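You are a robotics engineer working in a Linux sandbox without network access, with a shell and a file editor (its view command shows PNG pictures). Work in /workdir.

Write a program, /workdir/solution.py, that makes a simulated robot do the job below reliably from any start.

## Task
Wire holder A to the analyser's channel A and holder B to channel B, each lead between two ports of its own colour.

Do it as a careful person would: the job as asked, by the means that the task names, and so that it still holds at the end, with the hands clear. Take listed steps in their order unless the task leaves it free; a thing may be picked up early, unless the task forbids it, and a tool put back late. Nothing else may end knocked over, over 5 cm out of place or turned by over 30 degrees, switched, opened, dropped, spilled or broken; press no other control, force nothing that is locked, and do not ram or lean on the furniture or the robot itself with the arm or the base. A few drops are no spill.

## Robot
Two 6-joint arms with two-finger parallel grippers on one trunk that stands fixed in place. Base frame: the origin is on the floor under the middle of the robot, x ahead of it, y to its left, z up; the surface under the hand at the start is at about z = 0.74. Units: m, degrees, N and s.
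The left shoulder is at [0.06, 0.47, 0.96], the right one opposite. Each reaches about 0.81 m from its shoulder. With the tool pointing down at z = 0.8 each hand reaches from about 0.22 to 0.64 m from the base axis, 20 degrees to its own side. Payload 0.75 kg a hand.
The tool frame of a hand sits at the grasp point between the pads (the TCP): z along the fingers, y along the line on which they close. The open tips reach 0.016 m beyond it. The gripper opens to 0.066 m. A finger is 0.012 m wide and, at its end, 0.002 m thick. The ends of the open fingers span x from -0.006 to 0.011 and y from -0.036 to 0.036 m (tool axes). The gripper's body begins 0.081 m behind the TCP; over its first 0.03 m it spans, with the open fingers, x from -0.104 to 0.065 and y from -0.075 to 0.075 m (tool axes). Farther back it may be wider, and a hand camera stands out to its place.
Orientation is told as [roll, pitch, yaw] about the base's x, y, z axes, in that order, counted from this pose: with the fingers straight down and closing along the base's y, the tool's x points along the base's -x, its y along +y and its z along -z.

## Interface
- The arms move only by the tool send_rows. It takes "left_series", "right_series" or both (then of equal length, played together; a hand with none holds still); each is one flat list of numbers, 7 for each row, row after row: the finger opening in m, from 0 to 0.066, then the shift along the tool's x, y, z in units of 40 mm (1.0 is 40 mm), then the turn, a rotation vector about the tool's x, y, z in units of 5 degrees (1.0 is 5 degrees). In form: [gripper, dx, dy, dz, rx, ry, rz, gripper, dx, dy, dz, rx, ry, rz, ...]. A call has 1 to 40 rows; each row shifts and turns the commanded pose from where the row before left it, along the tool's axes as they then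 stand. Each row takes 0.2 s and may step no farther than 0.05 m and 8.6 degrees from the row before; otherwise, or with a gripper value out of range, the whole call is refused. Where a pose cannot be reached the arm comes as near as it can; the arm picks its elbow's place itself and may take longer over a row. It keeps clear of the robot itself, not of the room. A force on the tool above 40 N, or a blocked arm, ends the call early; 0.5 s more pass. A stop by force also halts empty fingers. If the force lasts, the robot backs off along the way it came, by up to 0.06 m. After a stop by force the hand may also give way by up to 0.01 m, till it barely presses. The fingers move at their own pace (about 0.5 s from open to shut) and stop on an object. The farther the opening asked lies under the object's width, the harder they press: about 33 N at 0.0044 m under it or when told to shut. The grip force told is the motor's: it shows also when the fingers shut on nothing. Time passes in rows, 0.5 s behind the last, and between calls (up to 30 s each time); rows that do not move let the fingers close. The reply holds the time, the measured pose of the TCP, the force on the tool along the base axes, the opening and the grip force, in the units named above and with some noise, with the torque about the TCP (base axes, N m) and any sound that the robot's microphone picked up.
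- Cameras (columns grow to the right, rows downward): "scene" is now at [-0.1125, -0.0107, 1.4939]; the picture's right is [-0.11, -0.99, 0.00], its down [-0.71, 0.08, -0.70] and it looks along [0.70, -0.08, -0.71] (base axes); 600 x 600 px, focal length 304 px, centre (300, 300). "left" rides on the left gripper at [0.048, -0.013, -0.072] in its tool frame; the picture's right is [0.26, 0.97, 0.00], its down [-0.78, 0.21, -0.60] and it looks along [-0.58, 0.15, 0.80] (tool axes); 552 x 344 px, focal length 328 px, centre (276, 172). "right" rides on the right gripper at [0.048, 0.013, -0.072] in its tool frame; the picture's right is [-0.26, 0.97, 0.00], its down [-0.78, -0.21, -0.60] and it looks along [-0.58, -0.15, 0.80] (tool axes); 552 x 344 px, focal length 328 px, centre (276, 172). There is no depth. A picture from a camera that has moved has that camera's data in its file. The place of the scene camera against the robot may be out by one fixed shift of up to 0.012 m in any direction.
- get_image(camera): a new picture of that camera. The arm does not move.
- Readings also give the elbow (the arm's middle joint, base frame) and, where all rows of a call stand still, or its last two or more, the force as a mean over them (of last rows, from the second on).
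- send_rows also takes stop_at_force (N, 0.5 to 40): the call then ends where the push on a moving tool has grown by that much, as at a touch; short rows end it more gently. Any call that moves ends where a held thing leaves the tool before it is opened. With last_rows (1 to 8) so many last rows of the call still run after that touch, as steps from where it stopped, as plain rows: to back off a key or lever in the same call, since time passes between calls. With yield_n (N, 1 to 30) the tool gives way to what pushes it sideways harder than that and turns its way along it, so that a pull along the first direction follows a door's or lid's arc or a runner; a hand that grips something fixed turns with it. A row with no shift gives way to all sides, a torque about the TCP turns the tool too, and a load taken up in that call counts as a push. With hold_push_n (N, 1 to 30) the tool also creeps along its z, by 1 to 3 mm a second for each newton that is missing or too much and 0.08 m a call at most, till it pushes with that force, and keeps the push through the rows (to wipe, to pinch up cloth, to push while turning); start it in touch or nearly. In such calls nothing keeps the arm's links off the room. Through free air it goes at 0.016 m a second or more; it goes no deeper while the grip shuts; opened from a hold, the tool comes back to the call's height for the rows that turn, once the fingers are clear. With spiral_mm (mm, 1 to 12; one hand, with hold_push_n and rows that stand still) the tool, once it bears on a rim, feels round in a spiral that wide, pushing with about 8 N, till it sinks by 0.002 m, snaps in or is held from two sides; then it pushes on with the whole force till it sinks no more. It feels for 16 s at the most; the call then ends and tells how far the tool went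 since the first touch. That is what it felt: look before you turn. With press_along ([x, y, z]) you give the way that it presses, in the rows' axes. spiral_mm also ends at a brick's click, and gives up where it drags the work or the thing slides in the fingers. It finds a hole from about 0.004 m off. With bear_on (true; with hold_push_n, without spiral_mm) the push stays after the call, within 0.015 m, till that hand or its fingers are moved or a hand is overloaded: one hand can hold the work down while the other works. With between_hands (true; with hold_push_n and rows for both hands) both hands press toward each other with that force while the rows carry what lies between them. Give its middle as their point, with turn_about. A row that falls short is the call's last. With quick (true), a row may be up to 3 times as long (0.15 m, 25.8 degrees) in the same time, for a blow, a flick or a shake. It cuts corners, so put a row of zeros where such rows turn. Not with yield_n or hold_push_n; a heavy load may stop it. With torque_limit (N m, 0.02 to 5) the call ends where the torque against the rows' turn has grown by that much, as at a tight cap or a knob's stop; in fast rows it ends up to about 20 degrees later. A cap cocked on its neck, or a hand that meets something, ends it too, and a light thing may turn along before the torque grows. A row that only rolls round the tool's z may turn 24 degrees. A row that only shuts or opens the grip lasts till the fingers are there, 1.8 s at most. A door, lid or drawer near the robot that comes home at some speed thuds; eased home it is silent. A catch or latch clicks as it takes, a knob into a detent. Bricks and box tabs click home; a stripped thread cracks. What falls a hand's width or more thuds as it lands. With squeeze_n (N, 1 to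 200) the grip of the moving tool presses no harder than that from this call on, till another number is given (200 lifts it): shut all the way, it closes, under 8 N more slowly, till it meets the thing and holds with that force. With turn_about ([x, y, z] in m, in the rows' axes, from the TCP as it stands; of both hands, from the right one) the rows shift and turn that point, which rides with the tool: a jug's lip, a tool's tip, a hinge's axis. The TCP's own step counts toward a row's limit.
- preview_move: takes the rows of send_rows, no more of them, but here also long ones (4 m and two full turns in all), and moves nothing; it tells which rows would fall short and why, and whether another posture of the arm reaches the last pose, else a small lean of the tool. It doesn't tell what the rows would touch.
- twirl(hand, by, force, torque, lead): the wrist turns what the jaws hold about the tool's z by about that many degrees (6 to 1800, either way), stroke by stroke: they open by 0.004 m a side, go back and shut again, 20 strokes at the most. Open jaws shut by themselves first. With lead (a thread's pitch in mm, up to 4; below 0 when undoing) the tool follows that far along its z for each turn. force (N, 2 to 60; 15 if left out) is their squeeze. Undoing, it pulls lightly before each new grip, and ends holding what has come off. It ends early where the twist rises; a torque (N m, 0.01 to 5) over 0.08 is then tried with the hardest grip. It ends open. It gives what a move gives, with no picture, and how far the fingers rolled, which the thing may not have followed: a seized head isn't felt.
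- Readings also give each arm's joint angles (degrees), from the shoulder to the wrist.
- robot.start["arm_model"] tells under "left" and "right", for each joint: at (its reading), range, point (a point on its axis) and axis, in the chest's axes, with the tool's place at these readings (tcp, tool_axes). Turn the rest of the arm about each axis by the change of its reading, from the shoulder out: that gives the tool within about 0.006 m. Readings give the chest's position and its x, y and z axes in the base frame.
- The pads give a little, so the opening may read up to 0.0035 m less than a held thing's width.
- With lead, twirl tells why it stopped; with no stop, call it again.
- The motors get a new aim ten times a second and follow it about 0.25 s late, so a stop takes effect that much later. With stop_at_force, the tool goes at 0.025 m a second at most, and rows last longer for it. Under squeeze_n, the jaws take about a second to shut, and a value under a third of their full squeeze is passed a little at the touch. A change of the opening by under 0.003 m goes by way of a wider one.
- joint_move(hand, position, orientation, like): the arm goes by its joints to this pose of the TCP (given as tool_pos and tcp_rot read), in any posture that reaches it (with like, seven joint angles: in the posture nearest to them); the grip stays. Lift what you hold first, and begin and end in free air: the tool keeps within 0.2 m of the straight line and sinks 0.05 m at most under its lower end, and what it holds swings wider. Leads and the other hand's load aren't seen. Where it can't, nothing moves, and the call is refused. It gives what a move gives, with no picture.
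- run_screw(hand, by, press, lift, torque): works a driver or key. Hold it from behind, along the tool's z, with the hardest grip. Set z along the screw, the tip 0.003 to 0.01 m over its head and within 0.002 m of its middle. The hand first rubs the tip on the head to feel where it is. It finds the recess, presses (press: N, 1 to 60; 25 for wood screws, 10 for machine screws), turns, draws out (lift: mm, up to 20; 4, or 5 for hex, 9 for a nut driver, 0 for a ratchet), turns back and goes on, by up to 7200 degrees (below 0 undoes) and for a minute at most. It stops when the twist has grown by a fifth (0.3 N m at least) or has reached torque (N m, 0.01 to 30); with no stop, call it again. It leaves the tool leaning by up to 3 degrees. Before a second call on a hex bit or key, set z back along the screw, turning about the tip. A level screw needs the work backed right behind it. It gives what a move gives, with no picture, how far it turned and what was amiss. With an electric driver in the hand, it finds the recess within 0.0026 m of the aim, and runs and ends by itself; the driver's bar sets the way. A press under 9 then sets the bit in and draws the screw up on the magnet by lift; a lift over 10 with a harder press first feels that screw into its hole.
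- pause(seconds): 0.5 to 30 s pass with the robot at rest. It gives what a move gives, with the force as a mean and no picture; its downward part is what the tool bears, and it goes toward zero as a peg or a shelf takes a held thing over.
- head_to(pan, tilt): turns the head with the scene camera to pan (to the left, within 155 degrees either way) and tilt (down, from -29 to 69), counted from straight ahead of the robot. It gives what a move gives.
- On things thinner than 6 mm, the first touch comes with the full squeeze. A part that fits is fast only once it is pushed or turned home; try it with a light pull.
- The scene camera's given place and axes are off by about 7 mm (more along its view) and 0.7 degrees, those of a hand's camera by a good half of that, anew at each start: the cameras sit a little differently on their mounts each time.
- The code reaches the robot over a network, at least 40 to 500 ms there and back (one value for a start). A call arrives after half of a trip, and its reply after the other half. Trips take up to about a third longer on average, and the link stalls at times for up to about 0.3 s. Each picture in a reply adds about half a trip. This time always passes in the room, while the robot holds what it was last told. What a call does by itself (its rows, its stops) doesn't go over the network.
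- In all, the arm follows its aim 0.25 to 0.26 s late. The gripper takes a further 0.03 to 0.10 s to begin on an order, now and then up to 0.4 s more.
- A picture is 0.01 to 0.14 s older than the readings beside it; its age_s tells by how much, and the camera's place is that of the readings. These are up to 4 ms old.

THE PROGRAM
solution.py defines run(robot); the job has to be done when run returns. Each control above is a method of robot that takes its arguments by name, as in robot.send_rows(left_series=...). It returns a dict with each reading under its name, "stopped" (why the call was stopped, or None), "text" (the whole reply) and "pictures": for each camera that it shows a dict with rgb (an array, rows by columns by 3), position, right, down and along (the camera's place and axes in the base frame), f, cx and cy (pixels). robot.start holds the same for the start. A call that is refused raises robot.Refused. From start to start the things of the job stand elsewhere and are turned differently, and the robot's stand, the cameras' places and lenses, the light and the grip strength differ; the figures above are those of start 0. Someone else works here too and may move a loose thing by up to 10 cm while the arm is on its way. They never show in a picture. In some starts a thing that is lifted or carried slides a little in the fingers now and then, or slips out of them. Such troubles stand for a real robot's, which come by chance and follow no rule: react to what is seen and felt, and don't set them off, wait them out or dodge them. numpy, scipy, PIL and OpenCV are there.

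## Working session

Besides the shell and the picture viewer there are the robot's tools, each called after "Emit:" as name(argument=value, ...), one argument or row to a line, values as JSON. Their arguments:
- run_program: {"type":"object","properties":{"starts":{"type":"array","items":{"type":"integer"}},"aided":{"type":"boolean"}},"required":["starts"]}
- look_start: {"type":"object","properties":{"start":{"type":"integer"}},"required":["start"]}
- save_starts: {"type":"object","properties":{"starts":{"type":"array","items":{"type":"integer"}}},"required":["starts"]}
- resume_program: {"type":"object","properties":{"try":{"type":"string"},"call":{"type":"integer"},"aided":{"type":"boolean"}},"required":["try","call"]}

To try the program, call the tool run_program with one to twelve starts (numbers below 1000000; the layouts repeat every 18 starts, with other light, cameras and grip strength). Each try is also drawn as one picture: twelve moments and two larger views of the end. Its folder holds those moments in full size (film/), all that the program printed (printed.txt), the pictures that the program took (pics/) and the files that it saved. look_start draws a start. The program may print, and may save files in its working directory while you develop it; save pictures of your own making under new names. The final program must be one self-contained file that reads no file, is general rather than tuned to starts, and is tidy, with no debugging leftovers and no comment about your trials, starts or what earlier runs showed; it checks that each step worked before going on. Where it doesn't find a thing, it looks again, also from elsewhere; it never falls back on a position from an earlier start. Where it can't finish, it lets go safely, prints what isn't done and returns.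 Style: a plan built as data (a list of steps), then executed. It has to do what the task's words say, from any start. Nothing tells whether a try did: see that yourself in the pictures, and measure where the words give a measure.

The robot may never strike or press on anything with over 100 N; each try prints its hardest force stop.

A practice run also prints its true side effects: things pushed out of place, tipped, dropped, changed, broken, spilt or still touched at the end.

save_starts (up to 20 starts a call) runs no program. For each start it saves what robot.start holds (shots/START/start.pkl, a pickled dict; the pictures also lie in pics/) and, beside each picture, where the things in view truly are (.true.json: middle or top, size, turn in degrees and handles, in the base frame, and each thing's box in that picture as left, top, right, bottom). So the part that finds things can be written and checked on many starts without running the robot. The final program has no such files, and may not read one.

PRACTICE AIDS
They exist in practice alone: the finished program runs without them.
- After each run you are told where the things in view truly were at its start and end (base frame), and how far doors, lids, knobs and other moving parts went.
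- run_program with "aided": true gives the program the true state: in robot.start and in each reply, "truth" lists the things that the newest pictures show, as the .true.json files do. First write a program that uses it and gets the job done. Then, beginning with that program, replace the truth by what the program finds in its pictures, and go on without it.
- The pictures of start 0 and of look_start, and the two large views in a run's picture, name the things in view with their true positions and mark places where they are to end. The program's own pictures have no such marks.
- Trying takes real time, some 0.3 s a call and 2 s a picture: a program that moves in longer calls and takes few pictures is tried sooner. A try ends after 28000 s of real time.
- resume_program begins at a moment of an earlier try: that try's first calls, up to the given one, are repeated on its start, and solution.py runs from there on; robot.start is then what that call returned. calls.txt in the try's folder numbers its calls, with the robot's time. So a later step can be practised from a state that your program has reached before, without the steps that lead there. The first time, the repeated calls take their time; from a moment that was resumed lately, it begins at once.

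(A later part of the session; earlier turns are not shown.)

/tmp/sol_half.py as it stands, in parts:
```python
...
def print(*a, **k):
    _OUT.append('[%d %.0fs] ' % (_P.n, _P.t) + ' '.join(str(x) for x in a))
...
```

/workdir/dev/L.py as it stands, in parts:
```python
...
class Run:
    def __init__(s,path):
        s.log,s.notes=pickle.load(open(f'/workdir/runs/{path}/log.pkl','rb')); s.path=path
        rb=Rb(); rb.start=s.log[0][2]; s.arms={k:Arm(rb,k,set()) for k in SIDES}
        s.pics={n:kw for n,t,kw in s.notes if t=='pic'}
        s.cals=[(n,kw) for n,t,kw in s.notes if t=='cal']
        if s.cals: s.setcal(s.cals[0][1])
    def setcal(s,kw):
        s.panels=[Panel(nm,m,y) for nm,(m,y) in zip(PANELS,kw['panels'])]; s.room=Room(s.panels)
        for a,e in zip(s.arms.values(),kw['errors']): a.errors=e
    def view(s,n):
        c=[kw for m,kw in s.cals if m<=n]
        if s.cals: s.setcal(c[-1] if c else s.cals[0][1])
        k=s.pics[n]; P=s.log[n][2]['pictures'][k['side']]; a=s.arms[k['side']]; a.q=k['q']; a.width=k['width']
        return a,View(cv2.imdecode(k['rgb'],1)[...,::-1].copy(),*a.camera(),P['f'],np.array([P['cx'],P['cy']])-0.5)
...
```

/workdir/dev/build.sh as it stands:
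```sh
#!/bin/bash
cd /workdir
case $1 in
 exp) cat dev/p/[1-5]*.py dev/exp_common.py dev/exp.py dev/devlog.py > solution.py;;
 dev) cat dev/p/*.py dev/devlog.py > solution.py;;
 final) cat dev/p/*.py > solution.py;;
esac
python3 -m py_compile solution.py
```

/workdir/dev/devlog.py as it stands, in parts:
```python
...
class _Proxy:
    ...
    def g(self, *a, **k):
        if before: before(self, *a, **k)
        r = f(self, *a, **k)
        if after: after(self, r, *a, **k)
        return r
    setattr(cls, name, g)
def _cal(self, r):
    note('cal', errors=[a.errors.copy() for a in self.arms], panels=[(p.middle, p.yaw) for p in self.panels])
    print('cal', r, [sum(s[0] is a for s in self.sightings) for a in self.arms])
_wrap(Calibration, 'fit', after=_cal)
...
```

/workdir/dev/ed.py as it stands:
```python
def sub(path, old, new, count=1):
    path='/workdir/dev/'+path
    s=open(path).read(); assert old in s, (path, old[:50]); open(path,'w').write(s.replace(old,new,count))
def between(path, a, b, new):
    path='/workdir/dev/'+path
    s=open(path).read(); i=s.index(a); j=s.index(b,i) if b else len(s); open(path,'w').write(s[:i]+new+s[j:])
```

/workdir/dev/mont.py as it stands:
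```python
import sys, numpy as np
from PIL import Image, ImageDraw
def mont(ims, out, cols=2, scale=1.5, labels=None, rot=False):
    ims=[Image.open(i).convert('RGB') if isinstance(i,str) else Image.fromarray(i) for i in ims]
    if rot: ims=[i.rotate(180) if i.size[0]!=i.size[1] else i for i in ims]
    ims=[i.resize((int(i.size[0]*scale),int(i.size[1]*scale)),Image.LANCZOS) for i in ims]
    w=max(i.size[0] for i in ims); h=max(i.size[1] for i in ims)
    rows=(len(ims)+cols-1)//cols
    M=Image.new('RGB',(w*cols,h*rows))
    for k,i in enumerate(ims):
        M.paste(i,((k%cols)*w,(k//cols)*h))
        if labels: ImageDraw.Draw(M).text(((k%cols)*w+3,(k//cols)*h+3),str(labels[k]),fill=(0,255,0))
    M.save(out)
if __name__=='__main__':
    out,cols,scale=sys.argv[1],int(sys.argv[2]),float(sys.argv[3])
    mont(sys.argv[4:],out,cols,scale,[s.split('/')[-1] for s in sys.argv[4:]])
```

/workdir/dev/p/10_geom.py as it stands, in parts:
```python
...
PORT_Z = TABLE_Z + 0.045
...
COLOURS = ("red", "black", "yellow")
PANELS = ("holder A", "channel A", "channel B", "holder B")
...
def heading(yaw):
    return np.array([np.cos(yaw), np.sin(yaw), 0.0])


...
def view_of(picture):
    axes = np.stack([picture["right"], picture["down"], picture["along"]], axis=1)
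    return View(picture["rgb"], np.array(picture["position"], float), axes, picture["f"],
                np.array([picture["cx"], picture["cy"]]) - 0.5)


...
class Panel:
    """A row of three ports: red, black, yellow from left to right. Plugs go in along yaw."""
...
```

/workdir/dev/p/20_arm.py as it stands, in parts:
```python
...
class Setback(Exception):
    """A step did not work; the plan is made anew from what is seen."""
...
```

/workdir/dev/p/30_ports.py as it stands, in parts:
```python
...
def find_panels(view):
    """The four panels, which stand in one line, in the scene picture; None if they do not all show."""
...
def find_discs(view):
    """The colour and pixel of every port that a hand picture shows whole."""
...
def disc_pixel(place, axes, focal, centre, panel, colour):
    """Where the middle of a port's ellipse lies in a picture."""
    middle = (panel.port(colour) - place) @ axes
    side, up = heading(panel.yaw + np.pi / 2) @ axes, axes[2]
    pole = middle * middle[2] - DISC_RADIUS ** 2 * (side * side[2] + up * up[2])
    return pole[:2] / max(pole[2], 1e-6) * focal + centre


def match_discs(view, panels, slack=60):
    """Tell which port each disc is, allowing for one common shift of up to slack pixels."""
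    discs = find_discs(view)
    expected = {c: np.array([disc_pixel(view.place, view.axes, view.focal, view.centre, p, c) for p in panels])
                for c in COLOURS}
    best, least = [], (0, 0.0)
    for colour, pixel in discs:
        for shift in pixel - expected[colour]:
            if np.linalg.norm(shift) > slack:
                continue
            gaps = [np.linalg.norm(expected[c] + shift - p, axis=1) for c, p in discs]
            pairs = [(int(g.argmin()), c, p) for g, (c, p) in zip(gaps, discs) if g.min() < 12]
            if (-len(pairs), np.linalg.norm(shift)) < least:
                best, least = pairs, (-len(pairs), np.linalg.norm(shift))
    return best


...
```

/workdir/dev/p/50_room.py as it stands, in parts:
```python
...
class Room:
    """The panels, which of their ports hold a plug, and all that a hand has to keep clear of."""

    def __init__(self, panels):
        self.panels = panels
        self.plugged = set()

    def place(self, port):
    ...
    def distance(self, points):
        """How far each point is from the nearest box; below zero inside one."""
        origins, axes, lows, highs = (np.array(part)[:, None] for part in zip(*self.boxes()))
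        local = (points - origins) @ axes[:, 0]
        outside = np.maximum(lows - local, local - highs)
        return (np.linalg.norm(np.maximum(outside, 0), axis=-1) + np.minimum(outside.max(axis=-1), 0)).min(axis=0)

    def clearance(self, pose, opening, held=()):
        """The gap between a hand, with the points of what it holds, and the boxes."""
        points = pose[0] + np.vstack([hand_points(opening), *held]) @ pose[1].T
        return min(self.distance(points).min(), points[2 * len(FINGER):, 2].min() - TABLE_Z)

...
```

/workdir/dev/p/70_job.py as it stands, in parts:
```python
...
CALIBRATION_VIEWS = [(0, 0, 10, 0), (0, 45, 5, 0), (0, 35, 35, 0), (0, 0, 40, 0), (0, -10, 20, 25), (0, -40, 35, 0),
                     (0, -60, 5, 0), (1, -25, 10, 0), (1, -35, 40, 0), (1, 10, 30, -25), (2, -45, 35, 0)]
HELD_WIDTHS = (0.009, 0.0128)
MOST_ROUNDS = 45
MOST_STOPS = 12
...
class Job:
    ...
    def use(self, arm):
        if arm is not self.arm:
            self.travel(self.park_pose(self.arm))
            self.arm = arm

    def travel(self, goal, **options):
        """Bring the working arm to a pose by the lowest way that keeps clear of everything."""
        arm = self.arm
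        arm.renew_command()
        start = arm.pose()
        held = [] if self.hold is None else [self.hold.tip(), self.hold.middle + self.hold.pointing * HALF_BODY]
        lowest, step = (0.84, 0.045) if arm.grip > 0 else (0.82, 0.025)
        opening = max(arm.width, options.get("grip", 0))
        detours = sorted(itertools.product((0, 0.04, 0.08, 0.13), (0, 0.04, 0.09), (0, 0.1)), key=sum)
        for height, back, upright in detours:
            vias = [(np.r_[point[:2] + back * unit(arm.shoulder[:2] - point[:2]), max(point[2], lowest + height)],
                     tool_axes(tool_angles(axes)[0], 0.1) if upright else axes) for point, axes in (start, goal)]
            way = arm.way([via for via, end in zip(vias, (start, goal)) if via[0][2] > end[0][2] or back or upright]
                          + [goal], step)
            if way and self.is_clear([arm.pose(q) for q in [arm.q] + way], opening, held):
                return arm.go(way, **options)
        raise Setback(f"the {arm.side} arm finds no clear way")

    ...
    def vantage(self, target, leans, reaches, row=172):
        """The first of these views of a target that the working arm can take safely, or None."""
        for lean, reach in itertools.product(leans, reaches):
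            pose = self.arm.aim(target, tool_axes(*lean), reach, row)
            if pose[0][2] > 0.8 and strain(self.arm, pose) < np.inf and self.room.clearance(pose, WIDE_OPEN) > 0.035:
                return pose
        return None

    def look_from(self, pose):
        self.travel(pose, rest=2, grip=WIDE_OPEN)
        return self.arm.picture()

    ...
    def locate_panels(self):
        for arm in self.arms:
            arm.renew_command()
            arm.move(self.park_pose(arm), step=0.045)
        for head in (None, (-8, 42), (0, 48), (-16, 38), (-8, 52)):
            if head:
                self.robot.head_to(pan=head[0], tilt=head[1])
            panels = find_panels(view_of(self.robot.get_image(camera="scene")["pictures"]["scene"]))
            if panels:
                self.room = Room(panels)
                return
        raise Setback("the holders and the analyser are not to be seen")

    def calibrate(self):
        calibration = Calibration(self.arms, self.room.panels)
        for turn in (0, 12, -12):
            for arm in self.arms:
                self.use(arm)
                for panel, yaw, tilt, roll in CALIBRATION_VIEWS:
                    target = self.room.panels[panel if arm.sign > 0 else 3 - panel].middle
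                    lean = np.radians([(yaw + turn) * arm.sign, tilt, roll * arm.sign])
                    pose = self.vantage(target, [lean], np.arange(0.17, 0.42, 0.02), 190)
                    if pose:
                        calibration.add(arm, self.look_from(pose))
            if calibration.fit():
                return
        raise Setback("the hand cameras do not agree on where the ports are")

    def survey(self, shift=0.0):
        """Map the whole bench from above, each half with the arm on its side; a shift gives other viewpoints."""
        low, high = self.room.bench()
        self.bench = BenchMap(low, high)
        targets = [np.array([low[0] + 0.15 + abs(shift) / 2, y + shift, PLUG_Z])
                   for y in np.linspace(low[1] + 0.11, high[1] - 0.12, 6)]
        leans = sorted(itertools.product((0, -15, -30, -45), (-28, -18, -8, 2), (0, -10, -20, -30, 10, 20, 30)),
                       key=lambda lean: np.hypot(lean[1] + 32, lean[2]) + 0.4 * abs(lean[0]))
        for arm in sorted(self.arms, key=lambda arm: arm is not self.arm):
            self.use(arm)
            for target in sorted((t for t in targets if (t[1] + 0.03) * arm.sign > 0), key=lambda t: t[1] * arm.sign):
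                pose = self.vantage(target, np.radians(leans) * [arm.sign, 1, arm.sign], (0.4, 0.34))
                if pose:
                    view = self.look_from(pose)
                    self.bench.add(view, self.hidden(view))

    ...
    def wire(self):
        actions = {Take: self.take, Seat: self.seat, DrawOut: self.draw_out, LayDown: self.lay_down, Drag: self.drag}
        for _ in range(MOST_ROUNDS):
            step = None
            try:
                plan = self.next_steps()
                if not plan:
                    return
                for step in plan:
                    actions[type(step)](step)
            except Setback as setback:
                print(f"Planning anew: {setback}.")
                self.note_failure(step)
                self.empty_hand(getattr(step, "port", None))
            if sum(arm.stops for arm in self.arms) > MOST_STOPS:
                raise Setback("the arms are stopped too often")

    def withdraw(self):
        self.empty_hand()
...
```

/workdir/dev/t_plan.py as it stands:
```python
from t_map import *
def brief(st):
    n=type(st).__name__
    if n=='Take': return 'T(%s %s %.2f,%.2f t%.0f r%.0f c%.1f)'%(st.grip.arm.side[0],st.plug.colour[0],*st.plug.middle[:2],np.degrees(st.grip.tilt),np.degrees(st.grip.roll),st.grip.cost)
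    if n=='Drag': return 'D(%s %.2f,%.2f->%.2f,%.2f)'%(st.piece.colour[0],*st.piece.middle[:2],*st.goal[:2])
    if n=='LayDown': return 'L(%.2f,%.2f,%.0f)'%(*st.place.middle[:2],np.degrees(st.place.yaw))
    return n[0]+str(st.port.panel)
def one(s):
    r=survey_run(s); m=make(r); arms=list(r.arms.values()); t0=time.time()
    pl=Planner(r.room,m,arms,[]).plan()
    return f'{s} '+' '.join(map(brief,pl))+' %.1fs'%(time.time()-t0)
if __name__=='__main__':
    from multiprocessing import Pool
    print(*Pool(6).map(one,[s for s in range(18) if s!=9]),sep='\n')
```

```bash
cd /workdir/dev; cat p/40_plugs.py p/45_hold.py
```

```text
# ---------------------------------------------------------------- seeing the plugs

def finger_outline(arm, side, opening):
    """Corners, in the tool frame, of a hull around one finger."""
    stations = [(0.016, -0.0022, 0.008, 0.002), (-0.02, -0.010, 0.0165, 0.02), (-0.055, -0.018, 0.0245, 0.04)]
    return np.array([[x, side * (opening / 2 + y), z] for z, back, front, thick in stations
                     for x in (back, front) for y in (0.0, thick * (x == back) + 0.75 * thick * (x == front))])


def finger_mask(arm, view, margin=4):
    mask = np.zeros(view.rgb.shape[:2], np.uint8)
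    for side in (-1, 1):
        corners = hand_view(arm, view).pixel(finger_outline(arm, side, arm.width))
        cv2.fillConvexPoly(mask, cv2.convexHull(np.round(corners).astype(np.int32)), 1)
    return cv2.dilate(mask, np.ones((2 * margin + 1,) * 2)) > 0


def ramp(values, low, high):
    return np.clip((values - low) / (high - low), 0, 1)


def colour_scores(image, bench):
    """How much, from 0 to 1, each pixel looks like the three leads and like a pin."""
    r, g, b = np.moveaxis((image + 4) / (bench + 4), -1, 0)
    redness, yellowness = (r - g) / (r + g), (g - b) / (g + b)
    red = ramp(redness - np.maximum(yellowness, 0), 0.18, 0.4)
    yellow = ramp(yellowness, 0.18, 0.4) * (redness > -0.05) * (redness < 0.3)
    warmth = (r - b) / (r + b)
    black = ramp(np.maximum(r, g), 0.72, 0.5) * ramp(warmth, 0.16, 0.06)
    metal = np.maximum(ramp(warmth, 0.04, 0.16), ramp(b, 1.08, 1.3)) * (1 - red)
    return np.stack([red, black, yellow, metal])


@dataclass(eq=False)
class Plug:
    """A plug lying on the bench: the middle of its body and the way its pin points."""
    colour: str
    middle: np.ndarray
    yaw: float
    score: float = 0.0

    def at(self, along, across=0.0):
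        along, across = np.broadcast_arrays(along, across)
        return (self.middle + np.multiply.outer(along, heading(self.yaw))
                + np.multiply.outer(across, heading(self.yaw + np.pi / 2)))

    def overlaps(self, other):
        along = np.linspace(-HALF_BODY, HALF_BODY, 8)
        return np.linalg.norm(self.at(along)[:, None] - other.at(along), axis=-1).min() < 0.007


def patch(alongs, acrosses):
    """A grid of points beside a plug's axis, from millimetres."""
    return np.array(list(itertools.product(alongs, acrosses))) / 1000


def bare_bench(image, known):
    """The bench's colour under each cell of a map, with leads and their shadows taken out."""
    colour = np.median(image[known], axis=0)
    light = np.where(known, (image / colour).min(axis=2), 1.0).astype(np.float32)
    coarse = np.clip(light[::3, ::3] * 128, 0, 255).astype(np.uint8)
    coarse = cv2.morphologyEx(cv2.medianBlur(coarse, 3), cv2.MORPH_CLOSE, np.ones((9, 9)))
    smooth = cv2.GaussianBlur(np.minimum(coarse / 128.0, 1.5), (0, 0), 1.5)
    return colour * cv2.resize(smooth, light.shape[::-1])[..., None]


class BenchMap:
    """Hand pictures redrawn as one map of the bench, with a score for each colour in every cell."""

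    CELL = 0.001

    def __init__(self, low, high):
        self.low = np.array(low[:2], float)
        x, y = np.meshgrid(*(np.arange(a, b, self.CELL) for a, b in zip(low[:2], high[:2])), indexing="ij")
        self.points = np.stack([x, y, np.full_like(x, PLUG_Z)], axis=-1).astype(np.float32)
        self.steepness = np.zeros(x.shape, np.float32)
        self.scores = np.zeros((len(COLOURS) + 1,) + x.shape, np.float32)  # the last is for bare metal

    def add(self, view, hidden):
        """Take from a picture the cells that it shows more steeply than the earlier ones did."""
        pixels = view.pixel(self.points)
        known = view.shows(self.points, 1) & (sample(hidden.astype(np.float32), pixels) < 0.1)
        if known.sum() < 500:
            return
        image = sample(view.rgb.astype(np.float32), pixels)
        steepness = known * unit(view.place - self.points)[..., 2]
        better = steepness > self.steepness
        self.steepness[better] = steepness[better]
        self.scores[:, better] = colour_scores(image[better], bare_bench(image, known)[better])

    def cell(self, points):
        return ((np.asarray(points)[..., :2] - self.low) / self.CELL)[..., ::-1]

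    def score(self, colour, points):
        return sample(self.scores[(COLOURS + ("metal",)).index(colour)], self.cell(points))

    def seen(self, points):
        return sample(np.pad((self.steepness > 0).astype(np.float32), 1), self.cell(points) + 1) > 0.9

    def plugs(self, colour):
        """All likely plugs of a colour that lie in view, the clearest first."""
        core = cv2.getStructuringElement(cv2.MORPH_ELLIPSE, (11, 11)).astype(np.float32)
        own, metal = self.solid(colour), self.scores[-1] * (1 - self.scores[COLOURS.index(colour)])
        fill = cv2.filter2D(own, -1, core / core.sum())
        fits = []
        while fill.max() > 0.55 and len(fits) < 30:
            row, column = np.unravel_index(fill.argmax(), fill.shape)
            cv2.circle(fill, (int(column), int(row)), 14, 0.0, -1)
            fits.append(self.match(colour, own, metal, self.points[row, column, :2]))
        found = []
        for plug in sorted(fits, key=lambda fit: -fit.score):
            if plug.score > 0.5 and not any(plug.overlaps(other) for other in found):
                found.append(plug)
        return found

    def solid(self, colour):
        """A colour's scores with the gleam along a black plug filled in."""
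        scores = self.scores[COLOURS.index(colour)]
        if colour != "black":
            return scores
        filled = cv2.morphologyEx(scores, cv2.MORPH_CLOSE, cv2.getStructuringElement(cv2.MORPH_ELLIPSE, (9, 9)))
        return np.maximum(scores, filled * (1 - self.scores[[0, 2]].max(axis=0)))

    def match(self, colour, own, metal, spot):
        """The best fit of a plug's outline near a thick patch of its colour."""
        parts = [(own, 0.25, patch(range(-12, 13, 3), (0,))),
                 (own, 0.55, patch(range(-12, 13, 3), (-4.5, 4.5))),
                 (own, -0.4, patch(range(-12, 13, 4), (-8.5, 8.5))),
                 (own, 0.15, patch((-17, -20, -23, -26), (0,))),
                 (own, -0.25, patch((16.5, 19), (-4.5, 4.5))),
                 (own, -0.15, patch((-17, -21), (-6.5, 6.5))),
                 (own, -0.25, patch((22, 26, 34, 38), (-1.5, 1.5))),
                 (metal, 0.25, patch((18, 21, 24, 27), (0,))),
                 (metal, -0.25, patch((20, 25), (-6, 6)))]
        middles, yaws = spot + patch(range(-12, 13, 3), range(-12, 13, 3)), np.radians(np.arange(0, 360, 12))
        for _ in range(2):
            turns = np.stack([rot_z(yaw)[:2, :2].T for yaw in yaws])
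            fits = np.zeros((len(middles), len(yaws)))
            for layer, weight, shape in parts:
                cells = self.cell(middles[:, None, None] + shape @ turns).reshape(len(middles), -1, 2)
                fits += weight * sample(layer, cells).reshape(*fits.shape, -1).mean(axis=2)
            i, j = np.unravel_index(fits.argmax(), fits.shape)
            plug = Plug(colour, np.r_[middles[i], PLUG_Z], wrap(yaws[j]), fits[i, j])
            middles = middles[i] + patch(range(-4, 5), range(-4, 5))
            yaws = yaws[j] + np.radians(np.arange(-12, 13, 2))
        return plug


# ---------------------------------------------------------------- following the cables

@dataclass(eq=False)
class Lead:
    """Two ends, each a loose Plug or the Port that it is in, and the cable from one to the other."""
    ends: tuple
    cable: np.ndarray
    score: float

    def nearness(self, points):
        return cdist(points, evenly(self.cable, 0.002)).min(axis=1)

    def broken_by(self, other, bench):
        """Whether this cable's colour has a gap where it meets another."""
        line = evenly(self.cable, 0.001)
        around = line[other.nearness(line) < 0.005, None, :2] + patch((-1, 0, 1), (-1, 0, 1))
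        return len(around) > 0 and bench.score(self.ends[0].colour, around).max(axis=1).min() < 0.55

    def lies_under(self, other, bench):
        """Black seems broken by any bright colour near it, so there the other cable has to be whole."""
        return self.broken_by(other, bench) and not (self.ends[0].colour == "black" and other.broken_by(self, bench))


class CableFinder:
    """Finds the cheapest ways over a map, where only a cable of one colour is cheap."""

    STRIDE = 2

    def __init__(self, bench, colour):
        thin = (slice(None, None, self.STRIDE),) * 2
        own = ramp(cv2.dilate(bench.solid(colour), np.ones((2, 2)))[thin], 0.1, 0.6)
        hidden = cv2.dilate(np.maximum(bench.scores[:3].max(axis=0), bench.steepness == 0), np.ones((3, 3)))[thin]
        cost = (1 + 2 * (1 - own) + 20 * (1 - np.maximum(own, ramp(hidden, 0.1, 0.6)))).ravel()
        self.points = bench.points[thin].reshape(-1, 3)
        index = np.arange(own.size).reshape(own.shape)
        pairs = [(index[1:], index[:-1]), (index[:, 1:], index[:, :-1]),
                 (index[1:, 1:], index[:-1, :-1]), (index[1:, :-1], index[:-1, 1:])]
        a, b = (np.concatenate([pair[side].ravel() for pair in pairs]) for side in (0, 1))
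        lengths = np.linalg.norm(self.points[a] - self.points[b], axis=1)
        self.graph = coo_matrix((lengths * (cost[a] + cost[b]) / 2, (a, b)), (own.size,) * 2).tocsr()

    def node(self, point):
        return int(np.argmin(np.sum((self.points[:, :2] - point[:2]) ** 2, axis=1)))

    def ways(self, start, goals):
        """For each goal, the way to it and how much more it costs than plain cable; None if too dear."""
        costs, before = dijkstra(self.graph, directed=False, indices=self.node(start), return_predecessors=True,
                                 limit=2.0)
        for goal in goals:
            nodes = [self.node(goal)]
            while before[nodes[-1]] >= 0:
                nodes.append(before[nodes[-1]])
            way = self.points[nodes[::-1]].astype(float)
            yield (way, costs[nodes[0]] - length(way)) if len(nodes) > 1 else None


def length(line):
    return np.linalg.norm(np.diff(line, axis=0), axis=1).sum()


def evenly(line, spacing):
    run = np.r_[0, np.cumsum(np.linalg.norm(np.diff(line, axis=0), axis=1))]
    stations = np.linspace(0, run[-1], int(run[-1] / spacing) + 2)
    return np.stack([np.interp(stations, run, coordinate) for coordinate in line.T], axis=1)


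def kinks(line):
    """By how many radians in all a line bends more sharply than a cable would."""
    steps = np.diff(evenly(line, 0.012), axis=0)
    return np.maximum(np.abs(wrap(np.diff(np.arctan2(steps[:, 1], steps[:, 0])))) - 0.8, 0).sum()


def find_leads(bench, room, colour):
    """The unfinished leads of a colour, and the clear plugs whose other end is not found."""
    waiting = [port for port in room.plugged if port.colour == colour and port.partner() not in room.plugged]
    unfinished = sum(not {Port(i, colour), Port(i + 1, colour)} <= room.plugged for i in (0, 2))
    loose = bench.plugs(colour)[:8] if unfinished else []
    ends = waiting + loose
    shapes = [room.plug_in(end) for end in waiting] + loose
    boots = [shape.at(-HALF_BODY - BOOT_LENGTH) for shape in shapes]
    finder, leads = CableFinder(bench, colour), []
    for i in range(len(ends) - 1):
        others = range(max(i + 1, len(waiting)), len(ends))
        for j, found in zip(others, finder.ways(boots[i], [boots[j] for j in others])):
            if found is None:
                continue
            cable, extra = evenly(found[0], 0.006), found[1]
            spare = length(cable) - CABLE_LENGTH
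            if i < len(waiting):
                doubt = 0.8 * extra + 8 * max(spare - 0.04, -spare - 0.12, 0)
                doubt += 0.3 * kinks(np.vstack([cable[min(8, len(cable) - 1):], shapes[j].middle]))
            else:
                doubt = 2 * extra + 8 * max(abs(spare) - 0.025, 0)
                doubt += 0.3 * kinks(np.vstack([shapes[i].middle, cable, shapes[j].middle]))
            leads.append(Lead((ends[i], ends[j]), cable, min(shapes[i].score, shapes[j].score) - doubt))
    choices = [choice for count in range(unfinished + 1) for choice in itertools.combinations(leads, count)
               if len({id(end) for lead in choice for end in lead.ends}) == 2 * count
               and sum(isinstance(lead.ends[0], Plug) for lead in choice) <= unfinished - len(waiting)]
    best = max(choices, key=lambda choice: sum(lead.score - 0.2 for lead in choice))
    taken = {id(end) for lead in best for end in lead.ends}
    return list(best), [plug for plug in loose if id(plug) not in taken and plug.score > 0.85]


# ---------------------------------------------------------------- seeing the plug in the hand

@dataclass
class Hold:
    """Where a held plug is in the tool frame: the middle of its body and the way its pin points."""
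    colour: str
    middle: np.ndarray
    pointing: np.ndarray

    @classmethod
    def of(cls, plug, pose):
        """Shut fingers bring a plug into their middle plane."""
        flat = np.array([1.0, 0.0, 1.0])
        return cls(plug.colour, flat * ((plug.middle - pose[0]) @ pose[1]), unit(flat * (heading(plug.yaw) @ pose[1])))

    def tip(self):
        return self.middle + self.pointing * (HALF_BODY + PIN_LENGTH[self.colour])

    def pose_for(self, middle, yaw, roll=0.0):
        """The hand's pose that has the plug level at a place."""
        axes = tool_axes(yaw, np.arctan2(self.pointing[2], -self.pointing[0]), roll)
        return middle - axes @ self.middle, axes

    def pose_at(self, room, port, depth, roll):
        """The hand's pose that has the pin's tip on a port's axis, at a depth in its hole."""
        middle = room.place(port) + room.axis(port) * (depth - HALF_BODY - PIN_LENGTH[self.colour])
        return self.pose_for(middle, room.panels[port.panel].yaw, roll)

    def moved(self, change):
        """Shifted along itself, across in the fingers' plane and sideways, then pitched and slewed."""
        side = np.array([0.0, 1.0, 0.0])
        across = unit(np.cross(self.pointing, side))
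        return Hold(self.colour, self.middle + change[:3] @ [self.pointing, across, side],
                    unit(self.pointing + np.tan(change[3]) * across + np.tan(change[4]) * side))

    def outline(self, view):
        """Pixels on the plug's outline in a picture whose camera is in the tool frame, and their outward ways."""
        toward = view.place - self.middle
        toward -= (toward @ self.pointing) * self.pointing
        along, radius, angle, end = OUTLINE.T
        angle = np.where(end == 0, np.sign(angle) * np.arccos(radius / np.linalg.norm(toward)), angle)
        near, side = unit(toward), np.cross(self.pointing, unit(toward))
        radial = np.outer(np.cos(angle), near) + np.outer(np.sin(angle), side)
        points = self.middle + np.outer(along, self.pointing) + radius[:, None] * radial
        tangents = np.where(end[:, None] == 0, self.pointing, np.cross(self.pointing, radial))
        pixels = view.pixel(points)
        normals = unit(view.pixel(points + 1e-4 * tangents) - pixels)[:, ::-1] * [1, -1]
        outward = np.sum((view.pixel(points + 1e-4 * radial) - pixels) * normals, axis=1)
        return pixels, normals * np.sign(outward)[:, None]


# Points on a plug's outline: how far along, how far from its axis, at what angle, and whether on an end.
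OUTLINE = np.array([(along, 0.00575, side, 0) for along in np.linspace(-0.012, 0.012, 9) for side in (-1, 1)]
                   + [(along, 0.0054 + 0.11 * along, side, 0) for along in (-0.02, -0.0215, -0.023) for side in (-1, 1)]
                   + [(0.0139, 0.0055, angle, 1) for angle in np.linspace(-1.2, 1.2, 12)]
                   + [(-0.0139, 0.0055, side * angle, 1) for angle in (1.8, 2.0, 2.2) for side in (-1, 1)])
PLUG_CONTRAST = {"red": 0.6, "black": 0.2, "yellow": 0.65}  # the least by which a plug stands out in that picture


def plug_likeness(view, colour):
    """A picture that is the brighter the more a pixel looks like a plug of a colour."""
    r, g, b = np.moveaxis(cv2.GaussianBlur(view.rgb.astype(np.float32), (0, 0), 0.7) + 8, -1, 0)
    if colour == "black":
        return -0.6 * np.log(np.maximum(r, b))
    return 2 * ((r - g) / (r + g) if colour == "red" else (g - b) / (g + b))


def fit_hold(view, hold):
    """Where a held plug is by its outline in a hand picture, and the share of the outline that shows."""
    likeness = plug_likeness(view, hold.colour)
    spread = np.array([0.004, 0.001, 0.0008, 0.025, 0.015])

    def steps(change, offsets, gap):
        pixels, normals = hold.moved(change).outline(view)
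        places = pixels[:, None] + offsets[:, None] * normals[:, None]
        inside, outside = (sample(likeness, places + way * gap * normals[:, None]) for way in (-1, 1))
        return places, normals, inside - outside

    def merit(change):
        return np.clip(steps(change, np.zeros(1), 2.5)[2], -0.1, 0.3).mean() - 0.004 * np.linalg.norm(change / spread)

    change = max((np.array([a / 1000, b / 1000, y / 1000, pitch, 0.0]) for a, b, y, pitch in itertools.product(
        range(-10, 11), (-6, -3, 0, 3, 6), (-1, 0, 1), (-0.3, -0.15, 0, 0.15, 0.25, 0.35))), key=merit)
    for reach in (5.0, 3.0, 2.0):
        offsets = np.arange(-reach, reach + 0.1, 0.25)
        places, normals, contrast = steps(change, offsets, 1.2)
        best = contrast.argmax(axis=1)
        edges = places[np.arange(len(best)), best]
        weights = ramp(contrast.max(axis=1), 0.04, 0.2) * (np.abs(offsets[best]) < reach)

        def residuals(values):
            misses = np.sum((hold.moved(values).outline(view)[0] - edges) * normals, axis=1)
            return np.r_[weights * misses / 0.7, values / spread]

        result = least_squares(residuals, change, loss="cauchy", f_scale=1.5, x_scale=spread)
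        change = result.x
    return hold.moved(change), np.mean((weights > 0.5) & (np.abs(result.fun[:len(weights)]) < 1.5))
```

```bash
cd /workdir/dev; cp -r p /tmp/p_before_ctx6
python3 - <<'E'
from ed import *
between('p/30_ports.py','def match_discs',None,'''def match_discs(discs, camera, panels, slack):
    """Tell which port each disc is, allowing for one common shift of up to slack pixels."""
    expected = {c: np.array([disc_pixel(*camera, panel, c) for panel in panels]) for c in COLOURS}
    best, least = [], (-2, slack)
    for colour, pixel in discs:
        for shift in pixel - expected[colour]:
            gaps = [np.linalg.norm(expected[c] + shift - p, axis=1) for c, p in discs]
            pairs = [(int(g.argmin()), c, p) for g, (c, p) in zip(gaps, discs) if g.min() < 12]
            if np.linalg.norm(shift) < slack and (-len(pairs), np.linalg.norm(shift)) < least:
                best, least = pairs, (-len(pairs), np.linalg.norm(shift))
    return best


class Calibration:
    """Fits both arms' joint and camera errors, and the panels' places, to all ports seen."""

    ARM_SPREAD = np.r_[np.radians([1, 0.4, 0.4, 3, 3, 3]), [0.005] * 3, np.radians([0.35] * 3), [0.005] * 3]

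    def __init__(self, arms, panels):
        self.arms, self.panels = arms, panels
        self.rough = np.array([[*p.middle[:2], p.yaw] for p in panels])
        self.values = np.zeros(30 + self.rough.size)
        self.pictures = []

    def add(self, arm, view):
        self.pictures.append((arm, arm.q.copy(), (view.focal, view.centre), find_discs(view)))

    def unpack(self, values):
        places = self.rough + values[30:].reshape(-1, 3)
        panels = [Panel(name, np.array([x, y, PORT_Z]), yaw) for name, (x, y, yaw) in zip(PANELS, places)]
        return {arm: values[15 * i:15 * i + 15] for i, arm in enumerate(self.arms)}, panels

    def sightings(self, values, slack):
        errors, panels = self.unpack(values)
        matched = [(arm, q, lens, match_discs(discs, arm.camera(q, errors[arm]) + lens, panels, slack))
                   for arm, q, lens, discs in self.pictures]
        return [sighting for sighting in matched if sighting[-1]]

    def residuals(self, values, sightings):
        errors, panels = self.unpack(values)
        moves = values[30:].reshape(-1, 3)
        parts = [errors[arm] / self.ARM_SPREAD for arm in self.arms]
        parts.append(((moves - 0.75 * moves.mean(axis=0)) / [0.012, 0.012, 0.05]).ravel())  # they are off together
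        analyser = heading(panels[1].yaw) @ (panels[2].middle - panels[1].middle)
        parts.append([analyser / 0.0003, (panels[1].yaw - panels[2].yaw) / 0.001])
        for arm, q, lens, pairs in sightings:
            camera = arm.camera(q, errors[arm]) + lens
            parts += [(disc_pixel(*camera, panels[i], c) - p) / 0.3 for i, c, p in pairs]
        return np.concatenate(parts)

    def fit(self, fewest):
        """Correct the arms and the panels, if each arm has so many sightings and all agree; tell whether they do."""
        values = self.values
        for slack, scale in ((90, 30.0), (60, 3.0), (20, 3.0)):
            sightings = self.sightings(values, slack)
            result = least_squares(self.residuals, values, loss="cauchy", f_scale=scale, x_scale=0.01,
                                   max_nfev=15, ftol=1e-4, args=(sightings,))
            values = result.x
        seen = {index for *_, pairs in sightings for index, _, _ in pairs}
        if (len(seen) < len(PANELS) or any(sum(s[0] is arm for s in sightings) < fewest for arm in self.arms)
                or np.median(np.abs(result.fun[len(values) + 2:])) > 1):
            return False
        self.values = values
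        errors, self.panels[:] = self.unpack(values)
        for arm in self.arms:
            arm.errors = errors[arm].copy()
        return True


''')
sub('devlog.py',"""def _cal(self, r):""","""def _cal(self, r, *a):""")
sub('devlog.py',"""[sum(s[0] is a for s in self.sightings) for a in self.arms])""","""[sum(s[0] is a for s in self.sightings(self.values, 20)) for a in self.arms], 'of', len(self.pictures), 'moved', np.round(1000 * self.values[30::3]))""")
sub('L.py',"if s.cals: s.setcal(s.cals[0][1])\n    def setcal","if s.cals: s.setcal(s.cals[-1][1])\n    def setcal")
E
tail -c 300 p/30_ports.py | cat -A | tail -5; cat t_scene.py | head -30; ls ../runs/018_start221 ../runs/018_start221/pics | head -60; grep -n "cals\|min(r.pics)" *.py | head
```

```text
        for arm in self.arms:$
            arm.errors = errors[arm].copy()$
        return True$
$
$
from L import *
import json
E=[]
for p in sorted(glob.glob('/workdir/runs/01[4-9]_*')):
    r=Run(p.split('/')[-1]); f=sorted(glob.glob(p+'/pics/*scene.png'))[-1]
    P=dict([d for n,k,d in r.log if n=='get_image' and k['camera']=='scene'][-1]['pictures']['scene']); P['rgb']=np.array(Image.open(f).convert('RGB'))
    pan=find_panels(view_of(P)); 
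    if not r.arms['left'].errors.any(): continue
    e=np.array([a.middle-b.middle for a,b in zip(pan,r.panels)])[:,:2]*1000; E.append(e)
    cal=[l for l in open(p+'/out.txt') if 'cal' in l][0].strip().split('cal')[1]
    print(p[-3:],e[:,0].round(0),e[:,1].round(0),cal,end=' | ' if len(E)%2 else '\n')
E=np.array(E); print(E.mean(0).round(1).T,E.std(0).round(1).T)
../runs/018_start221:
calls.txt
film
film.png
log.pkl
out.txt
pics
printed.txt
solution.py

../runs/018_start221/pics:
000_left.json
000_left.png
000_right.json
000_right.png
000_scene.json
000_scene.png
006_scene.json
006_scene.png
009_left.json
009_left.png
013_left.json
013_left.png
017_left.json
017_left.png
020_left.json
020_left.png
024_left.json
024_left.png
028_left.json
028_left.png
031_left.json
031_left.png
035_left.json
035_left.png
038_left.json
038_left.png
042_left.json
042_left.png
049_right.json
049_right.png
052_right.json
052_right.png
056_right.json
056_right.png
060_right.json
060_right.png
063_right.json
063_right.png
067_right.json
067_right.png
071_right.json
071_right.png
074_right.json
074_right.png
078_right.json
078_right.png
082_right.json
082_right.png
088_left.json
L.py:14:        s.cals=[(n,kw) for n,t,kw in s.notes if t=='cal']
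L.py:15:        if s.cals: s.setcal(s.cals[-1][1])
L.py:20:        c=[kw for m,kw in s.cals if m<=n]
L.py:21:        if s.cals: s.setcal(c[-1] if c else s.cals[0][1])
t_cal2.py:4:    r.setcal(r.cals[0][1]); arms=list(r.arms.values()); ns=[n for n in r.pics if n<=r.cals[0][0]]
t_fing.py:3:    ns=[n for n in r.pics if n<=r.cals[0][0] and r.pics[n]['side']==side]
t_map.py:5:    ns=[n for n in r.pics if n>r.cals[0][0]]
t_replan.py:5:    r.view(min(r.pics)); room=Room(r.panels); room.plugged={Port(*p) for p in kw['plugged']}
```

```bash
cd /workdir/dev; grep -n "def sightings" p/30_ports.py; sed -i 's/r.view(min(r.pics)); room/r.view(max(r.pics)); room/' t_replan.py
cat > t_cal3.py <<'E'
from L import *
def rough(r):
    p='/workdir/runs/'+r.path; f=sorted(glob.glob(p+'/pics/*scene.png'))[-1]
    P=dict([d for n,k,d in r.log if n=='get_image' and k['camera']=='scene'][-1]['pictures']['scene']); P['rgb']=np.array(Image.open(f).convert('RGB'))
    return find_panels(view_of(P))
for path in sys.argv[1:]:
    r=Run(path); ref=[(m.copy(),y) for m,y in r.cals[-1][1]['panels']]; ns=[n for n in sorted(r.pics) if n<=r.cals[0][0]]
    views=[]
    for n in ns:
        a,v=r.view(n); views.append((a,a.q.copy(),v))
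    arms=list(r.arms.values()); out=[]
    for shift,every in (((0,0),1),((0.03,0.0),1),((-0.035,0.02),1),((0.03,-0.03),3)):
        if '221' in path and shift[0]>0: shift=(shift[0]-0.02,shift[1])
        pan=rough(r)
        for p in pan: p.middle[:2]+=shift
        for a in arms: a.errors=np.zeros(15)
        c=Calibration(arms,pan)
        for a,q,v in views[::every]: a.q=q; c.add(a,v)
        t=time.process_time(); ok=c.fit(2); t=time.process_time()-t
        e=np.array([p.middle-m for p,(m,y) in zip(pan,ref)])[:,:2]*1000
        out.append('%s %s/%d %.1fs d %s'%('ok' if ok else 'NO',[sum(s[0] is a for s in c.sightings(c.values,20)) for a in arms],len(c.pictures),t,e.mean(0).round(1)))
    print(path,' | '.join(out),flush=True)
E
nproc; ls ../runs | grep '^01[78]' | xargs -P 4 -n 1 python3 t_cal3.py
```

```text
141:    def sightings(self, values, slack):
2
017_start201 ok [10, 8]/18 1.3s d [-1.6  0.2] | ok [10, 8]/18 1.5s d [-0.9  0.4] | ok [10, 8]/18 1.4s d [-2.3  0.7] | ok [4, 2]/6 0.6s d [-1.6 -0.6]
017_start200 ok [7, 9]/16 1.5s d [ 0.4 -0.8] | ok [7, 9]/16 1.1s d [ 1.1 -0.5] | ok [7, 9]/16 1.2s d [-0.2 -0.2] | ok [3, 3]/6 0.8s d [ 1.1 -0.6]
017_start202 ok [10, 9]/19 1.2s d [1.8 2.6] | ok [10, 9]/19 1.3s d [2.4 2.7] | ok [10, 9]/19 1.3s d [1.1 3.3] | ok [4, 3]/7 0.6s d [1.4 0.1]
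017_start203 ok [10, 8]/18 1.4s d [-2.3  1.1] | ok [10, 8]/18 1.4s d [-1.7  1.3] | ok [10, 8]/18 1.3s d [-3.   1.6] | ok [4, 2]/6 0.7s d [-1.9 -0.5]
017_start204 ok [10, 9]/19 1.4s d [1.1 3. ] | ok [10, 9]/19 1.5s d [1.7 3.1] | ok [10, 9]/19 1.4s d [0.4 3.6] | ok [4, 3]/7 0.9s d [4.7 1.7]
017_start205 ok [10, 9]/19 1.2s d [-1.3  4. ] | ok [10, 9]/19 1.5s d [-0.7  4.1] | ok [10, 9]/19 1.4s d [-2.   4.6] | ok [4, 3]/7 0.8s d [-2.1  2.5]
017_start207 ok [10, 9]/19 1.4s d [0.5 0.9] | ok [10, 9]/19 1.7s d [1.2 1. ] | ok [10, 9]/19 1.2s d [-0.1  1.6] | ok [4, 3]/7 0.8s d [ 3.5 -3.4]
017_start206 ok [10, 10]/20 1.6s d [ 0.3 -1.9] | ok [10, 10]/20 1.4s d [ 0.8 -1.8] | ok [10, 10]/20 2.0s d [-0.3 -1.5] | ok [4, 3]/7 0.5s d [ 1.6 -3. ]
017_start209 ok [10, 9]/19 1.3s d [-0.5  1.8] | ok [10, 9]/19 1.5s d [0.2 1.9] | ok [10, 9]/19 1.2s d [-1.2  2.4] | ok [4, 3]/7 1.2s d [  9.6 -13.4]
017_start208 ok [10, 9]/19 1.2s d [-3.2  0.2] | ok [10, 9]/19 1.7s d [-2.5  0.3] | ok [10, 9]/19 1.2s d [-3.9  0.6] | ok [4, 3]/7 0.9s d [-2.4 -1.5]
018_start210 ok [10, 10]/20 1.5s d [-1.2 -1.5] | ok [10, 10]/20 1.4s d [-0.6 -1.4] | ok [10, 10]/20 2.0s d [-2.  -0.9] | ok [4, 3]/7 0.7s d [-1.  -2.1]
018_start211 ok [10, 9]/19 1.4s d [-1.2  0.8] | ok [10, 9]/19 1.7s d [-0.6  0.8] | ok [10, 9]/19 1.8s d [-1.9  1.4] | ok [4, 3]/7 0.7s d [-0.7 -1.5]
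018_start213 ok [10, 8]/18 1.1s d [-0.8 -1.6] | ok [10, 8]/18 1.3s d [-0.2 -1.5] | ok [10, 8]/18 2.4s d [-1.5 -1.1] | ok [4, 2]/6 0.7s d [ 1.2 -1.3]
018_start212 ok [10, 10]/20 1.3s d [ 1.  -0.6] | ok [10, 10]/20 1.3s d [ 1.7 -0.6] | ok [10, 10]/20 2.2s d [ 0.3 -0.1] | ok [4, 3]/7 0.6s d [2.5 0.4]
018_start214 ok [9, 10]/19 1.6s d [1.6 5.4] | ok [9, 10]/19 1.5s d [2.3 5.5] | ok [9, 10]/19 2.0s d [0.9 5.9] | ok [3, 4]/7 0.8s d [2.  6.1]
018_start215 ok [10, 10]/20 1.1s d [-0.9 -0.1] | ok [10, 10]/20 1.9s d [-0.3 -0. ] | ok [10, 10]/20 1.5s d [-1.6  0.5] | ok [4, 3]/7 0.7s d [ 0.9 -0.8]
018_start221 ok [9, 9]/20 1.5s d [-35.4  -7.1] | ok [9, 9]/20 1.4s d [-35.3  -7. ] | ok [9, 9]/20 1.4s d [-36.1  -6.6] | ok [4, 3]/7 1.1s d [-34.   -7.7]
018_start217 ok [10, 9]/19 2.1s d [-0.6  2.8] | ok [10, 9]/19 1.7s d [0.1 3. ] | ok [10, 9]/19 1.8s d [-1.3  3.5] | ok [4, 3]/7 1.0s d [3.  2.6]
018_start216 ok [10, 9]/19 1.8s d [-0.4 -0.4] | ok [10, 9]/19 1.7s d [ 0.2 -0.3] | ok [10, 9]/19 1.7s d [-1.2  0.1] | ok [4, 3]/7 1.2s d [ 0.4 -0.6]
018_start226 ok [10, 7]/17 1.1s d [0.6 0.4] | ok [10, 7]/17 1.4s d [1.3 0.6] | ok [10, 7]/17 1.7s d [-0.1  0.9] | ok [4, 2]/6 1.0s d [ 0.8 -0.7]
```

```bash
cd /workdir/dev
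python3 - <<'E'
from ed import *
between('p/70_job.py','    def calibrate(self):','    def survey(','''    def calibrate(self):
        """Look at the ports from afar while their places are rough, and then from close by."""
        calibration = Calibration(self.arms, self.room.panels)
        for turn in (6, 0, 12, -12, -6):
            close = not self.room.margin
            for arm in self.working_first():
                self.use(arm)
                self.sight_ports(calibration, CALIBRATION_VIEWS if close else CALIBRATION_VIEWS[1::3], turn)
            if calibration.fit(9 if close else 2):
                if close:
                    return
                self.room.margin = 0.0
        raise Setback("the hand cameras do not agree on where the ports are")

    def sight_ports(self, calibration, views, turn):
        arm = self.arm
        for panel, yaw, tilt, roll in views:
            target = self.room.panels[panel if arm.sign > 0 else 3 - panel].middle
            lean = np.radians([(yaw + turn) * arm.sign, tilt, roll * arm.sign])
            pose = self.vantage(target, [lean], np.arange(0.17, 0.42, 0.02), 190)
            try:
                if pose:
                    calibration.add(arm, self.look_from(pose))
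            except Setback as setback:
                print(f"Leaving out a view: {setback}.")
                self.count_stops()

''')
sub('p/70_job.py','''    def travel(self, goal''','''    def working_first(self):
        return sorted(self.arms, key=lambda arm: arm is not self.arm)

    def count_stops(self):
        if sum(arm.stops for arm in self.arms) > MOST_STOPS:
            raise Setback("the arms are stopped too often")

    def travel(self, goal''')
sub('p/70_job.py','''        for arm in sorted(self.arms, key=lambda arm: arm is not self.arm):
''','''        for arm in self.working_first():
''')
sub('p/70_job.py','''            if sum(arm.stops for arm in self.arms) > MOST_STOPS:
                raise Setback("the arms are stopped too often")

    def withdraw''','''            self.count_stops()

    def withdraw''')
sub('p/50_room.py','''    def __init__(self, panels):
        self.panels = panels
        self.plugged = set()
''','''    def __init__(self, panels, margin=0.0):
        self.panels = panels
        self.margin = margin  # by how much the panels' places may still be off
        self.plugged = set()
''')
sub('p/50_room.py',"return min(self.distance(points).min(), points","return min(self.distance(points).min() - self.margin, points")
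sub('p/70_job.py',"self.room = Room(panels)","self.room = Room(panels, SCENE_ERROR)")
sub('p/70_job.py',"HELD_WIDTHS =","SCENE_ERROR = 0.045\nHELD_WIDTHS =")
E
cat > t_far.py <<'E'
from L import *
for path in sys.argv[1:]:
    r=Run(path); job=Job.__new__(Job); out=[]
    for margin in (0.045,0):
      job.room=Room(r.panels,margin)
      for arm in r.arms.values():
        arm.errors=np.zeros(15); job.arm=arm; row=[]
        for panel,yaw,tilt,roll in CALIBRATION_VIEWS:
            target=job.room.panels[panel if arm.sign>0 else 3-panel].middle
            pose=job.vantage(target,[np.radians([(yaw+6*(margin>0))*arm.sign,tilt,roll*arm.sign])],np.arange(0.17,0.42,0.02),190)
            row.append('--' if pose is None else '%2.0f'%(100*distance(pose[0]+pose[1]@arm.mount_place,target)))
        out.append(' '.join(row))
    print(path[-3:],' | '.join(out))
E
python3 t_far.py $(ls ../runs | grep '^01[78]' | grep -v 221)
```

```text
200 21 -- -- 21 21 -- 25 -- 21 -- 35 | 21 33 27 27 21 21 25 23 -- 31 -- | 17 -- -- 21 17 -- 21 -- 21 35 33 | 17 21 19 -- 17 17 21 17 21 37 --
201 21 -- 27 -- 21 -- 25 23 -- -- -- | 21 33 27 -- 21 -- 25 23 -- -- -- | 17 21 19 21 17 -- 21 17 21 17 23 | 17 21 19 -- 17 17 21 17 -- 23 --
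202 21 -- 29 21 21 -- 25 23 21 21 23 | 21 33 27 21 21 21 25 23 -- 21 -- | 17 23 19 21 17 -- 21 17 23 17 21 | 17 21 19 21 17 17 21 17 -- 25 --
203 21 -- -- 21 21 -- 25 25 21 21 27 | 21 33 27 21 21 21 25 23 -- 23 -- | 17 21 19 21 17 -- 21 23 21 17 25 | 17 21 19 27 17 17 21 17 -- 29 --
204 21 -- 27 21 21 -- 25 23 21 21 23 | 21 33 29 21 21 21 25 23 -- 21 -- | 17 21 19 21 17 -- 21 17 27 17 21 | 17 21 19 21 17 17 21 17 -- 25 --
205 21 -- 27 21 21 -- 25 23 21 21 23 | 21 33 27 21 21 21 25 23 -- 21 -- | 17 21 19 21 17 -- 21 17 25 17 21 | 17 21 19 21 17 17 21 17 -- 25 --
206 21 33 27 -- 21 -- 25 23 -- -- -- | 21 33 27 -- 21 21 25 23 -- -- -- | 17 21 19 21 17 -- 21 17 23 17 19 | 17 21 19 21 17 17 21 17 21 17 --
207 21 -- 27 21 21 -- 25 23 21 21 23 | 21 33 27 21 21 21 25 23 -- 21 -- | 17 21 19 21 17 -- 21 17 27 17 19 | 17 21 19 21 17 17 21 17 -- 25 --
208 21 -- -- -- 21 -- 25 -- -- -- -- | 21 33 27 -- 21 -- 25 23 -- -- -- | 17 21 19 21 17 -- 21 27 21 17 29 | 17 21 19 -- 17 17 21 17 -- 31 --
209 21 -- 29 21 21 -- 25 23 21 21 23 | 21 33 27 21 21 21 25 23 -- 21 -- | 17 23 19 21 17 -- 21 17 25 17 21 | 17 21 19 21 17 17 21 17 -- 25 --
210 21 33 -- -- 21 -- 25 23 -- -- -- | 21 33 -- -- 21 -- 25 23 -- -- -- | 17 21 19 21 17 -- 21 17 23 17 19 | 17 21 19 21 17 17 21 17 21 17 --
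211 21 -- 29 21 21 -- 25 23 21 21 23 | 21 33 27 21 21 21 25 23 -- 21 -- | 17 21 19 21 17 -- 21 17 25 17 19 | 17 21 19 21 17 17 21 17 -- 25 --
212 21 33 -- -- 21 -- 25 23 -- -- -- | 21 33 27 -- 21 -- 25 23 -- -- -- | 17 23 19 21 17 -- 21 17 23 17 19 | 17 21 19 21 17 17 21 17 21 17 --
213 21 -- 27 -- 21 -- 25 23 -- -- -- | 21 33 -- -- 21 21 25 23 -- -- -- | 17 21 19 21 17 -- 21 17 21 17 23 | 17 21 19 -- 17 17 21 17 -- 23 --
214 21 -- -- 21 21 -- 25 35 21 23 29 | 21 33 27 21 21 21 25 23 -- 27 -- | 17 -- 19 21 17 -- 21 29 21 19 27 | 17 21 19 29 17 17 21 17 25 33 --
215 21 33 27 -- 21 -- 25 23 -- -- -- | 21 33 -- -- 21 -- 25 23 -- -- -- | 17 21 19 21 17 -- 21 17 23 17 19 | 17 21 19 21 17 17 21 17 21 17 --
216 21 -- 29 21 21 -- 25 23 21 21 23 | 21 33 27 21 21 21 25 23 -- 21 -- | 17 23 19 21 17 -- 21 17 25 17 21 | 17 21 19 21 17 17 21 17 -- 25 --
217 21 -- 27 21 21 -- 25 23 21 21 23 | 21 33 29 21 21 21 25 23 -- 21 -- | 17 21 19 21 17 -- 21 17 27 17 21 | 17 23 19 21 17 17 21 17 -- 25 --
226 21 -- -- -- 21 -- 25 -- -- -- -- | 21 33 -- -- 21 -- 25 23 -- -- -- | 17 21 19 21 17 -- 21 27 21 17 29 | 17 21 19 -- 17 17 21 17 -- 31 --
```

```bash
cd /workdir/dev
python3 - <<'E'
from ed import *
between('p/70_job.py','    def calibrate(self):','    def survey(','''    def calibrate(self):
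        """Look at the ports from afar while their places are rough, and then from close by."""
        calibration = Calibration(self.arms, self.room.panels)
        for views, per_arm, per_panel in ((CALIBRATION_VIEWS[::2], 2, 0), (CALIBRATION_VIEWS, 9, 1)):
            for turn in (0, 12, -12):
                for arm in self.working_first():
                    self.sight_ports(calibration, arm, views, turn)
                if calibration.fit(per_arm, per_panel):
                    break
            else:
                raise Setback("the hand cameras do not agree on where the ports are")
            self.room.margin = 0.0

    def sight_ports(self, calibration, arm, views, turn):
        self.use(arm)
        for panel, yaw, tilt, roll in views:
            target = self.room.panels[panel if arm.sign > 0 else 3 - panel].middle
            lean = np.radians([(yaw + turn) * arm.sign, tilt, roll * arm.sign])
            pose = self.vantage(target, [lean], np.arange(0.17, 0.42, 0.02), 190)
            try:
                if pose:
                    calibration.add(arm, self.look_from(pose))
            except Setback as setback:
                print(f"Leaving out a view: {setback}.")
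                self.count_stops()

''')
sub('p/30_ports.py','''    def fit(self, fewest):
        """Correct the arms and the panels, if each arm has so many sightings and all agree; tell whether they do."""
''','''    def fit(self, per_arm, per_panel):
        """Correct the arms and the panels, if each has so many sightings and all agree; tell whether they do."""
''')
sub('p/30_ports.py','''        seen = {index for *_, pairs in sightings for index, _, _ in pairs}
        if (len(seen) < len(PANELS) or any(sum(s[0] is arm for s in sightings) < fewest for arm in self.arms)
                or np.median(np.abs(result.fun[len(values) + 2:])) > 1):
            return False
''','''        seen = [index for *_, pairs in sightings for index, _, _ in pairs]
        if (any(sum(sighting[0] is arm for sighting in sightings) < per_arm for arm in self.arms)
                or np.bincount(seen, minlength=len(PANELS)).min() < per_panel
                or np.median(np.abs(result.fun[len(values) + 2:])) > 1):
            return False
''')
E
sed -i 's/c.fit(2)/c.fit(2,0)/' t_cal3.py; python3 t_cal3.py 018_start221; awk 'length>120' p/*.py; ./build.sh dev
```

```text
018_start221 ok [9, 9]/20 1.9s d [-35.4  -7.1] | ok [9, 9]/20 1.5s d [-35.3  -7. ] | ok [9, 9]/20 1.3s d [-36.1  -6.6] | ok [4, 3]/7 1.2s d [-34.   -7.7]
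```

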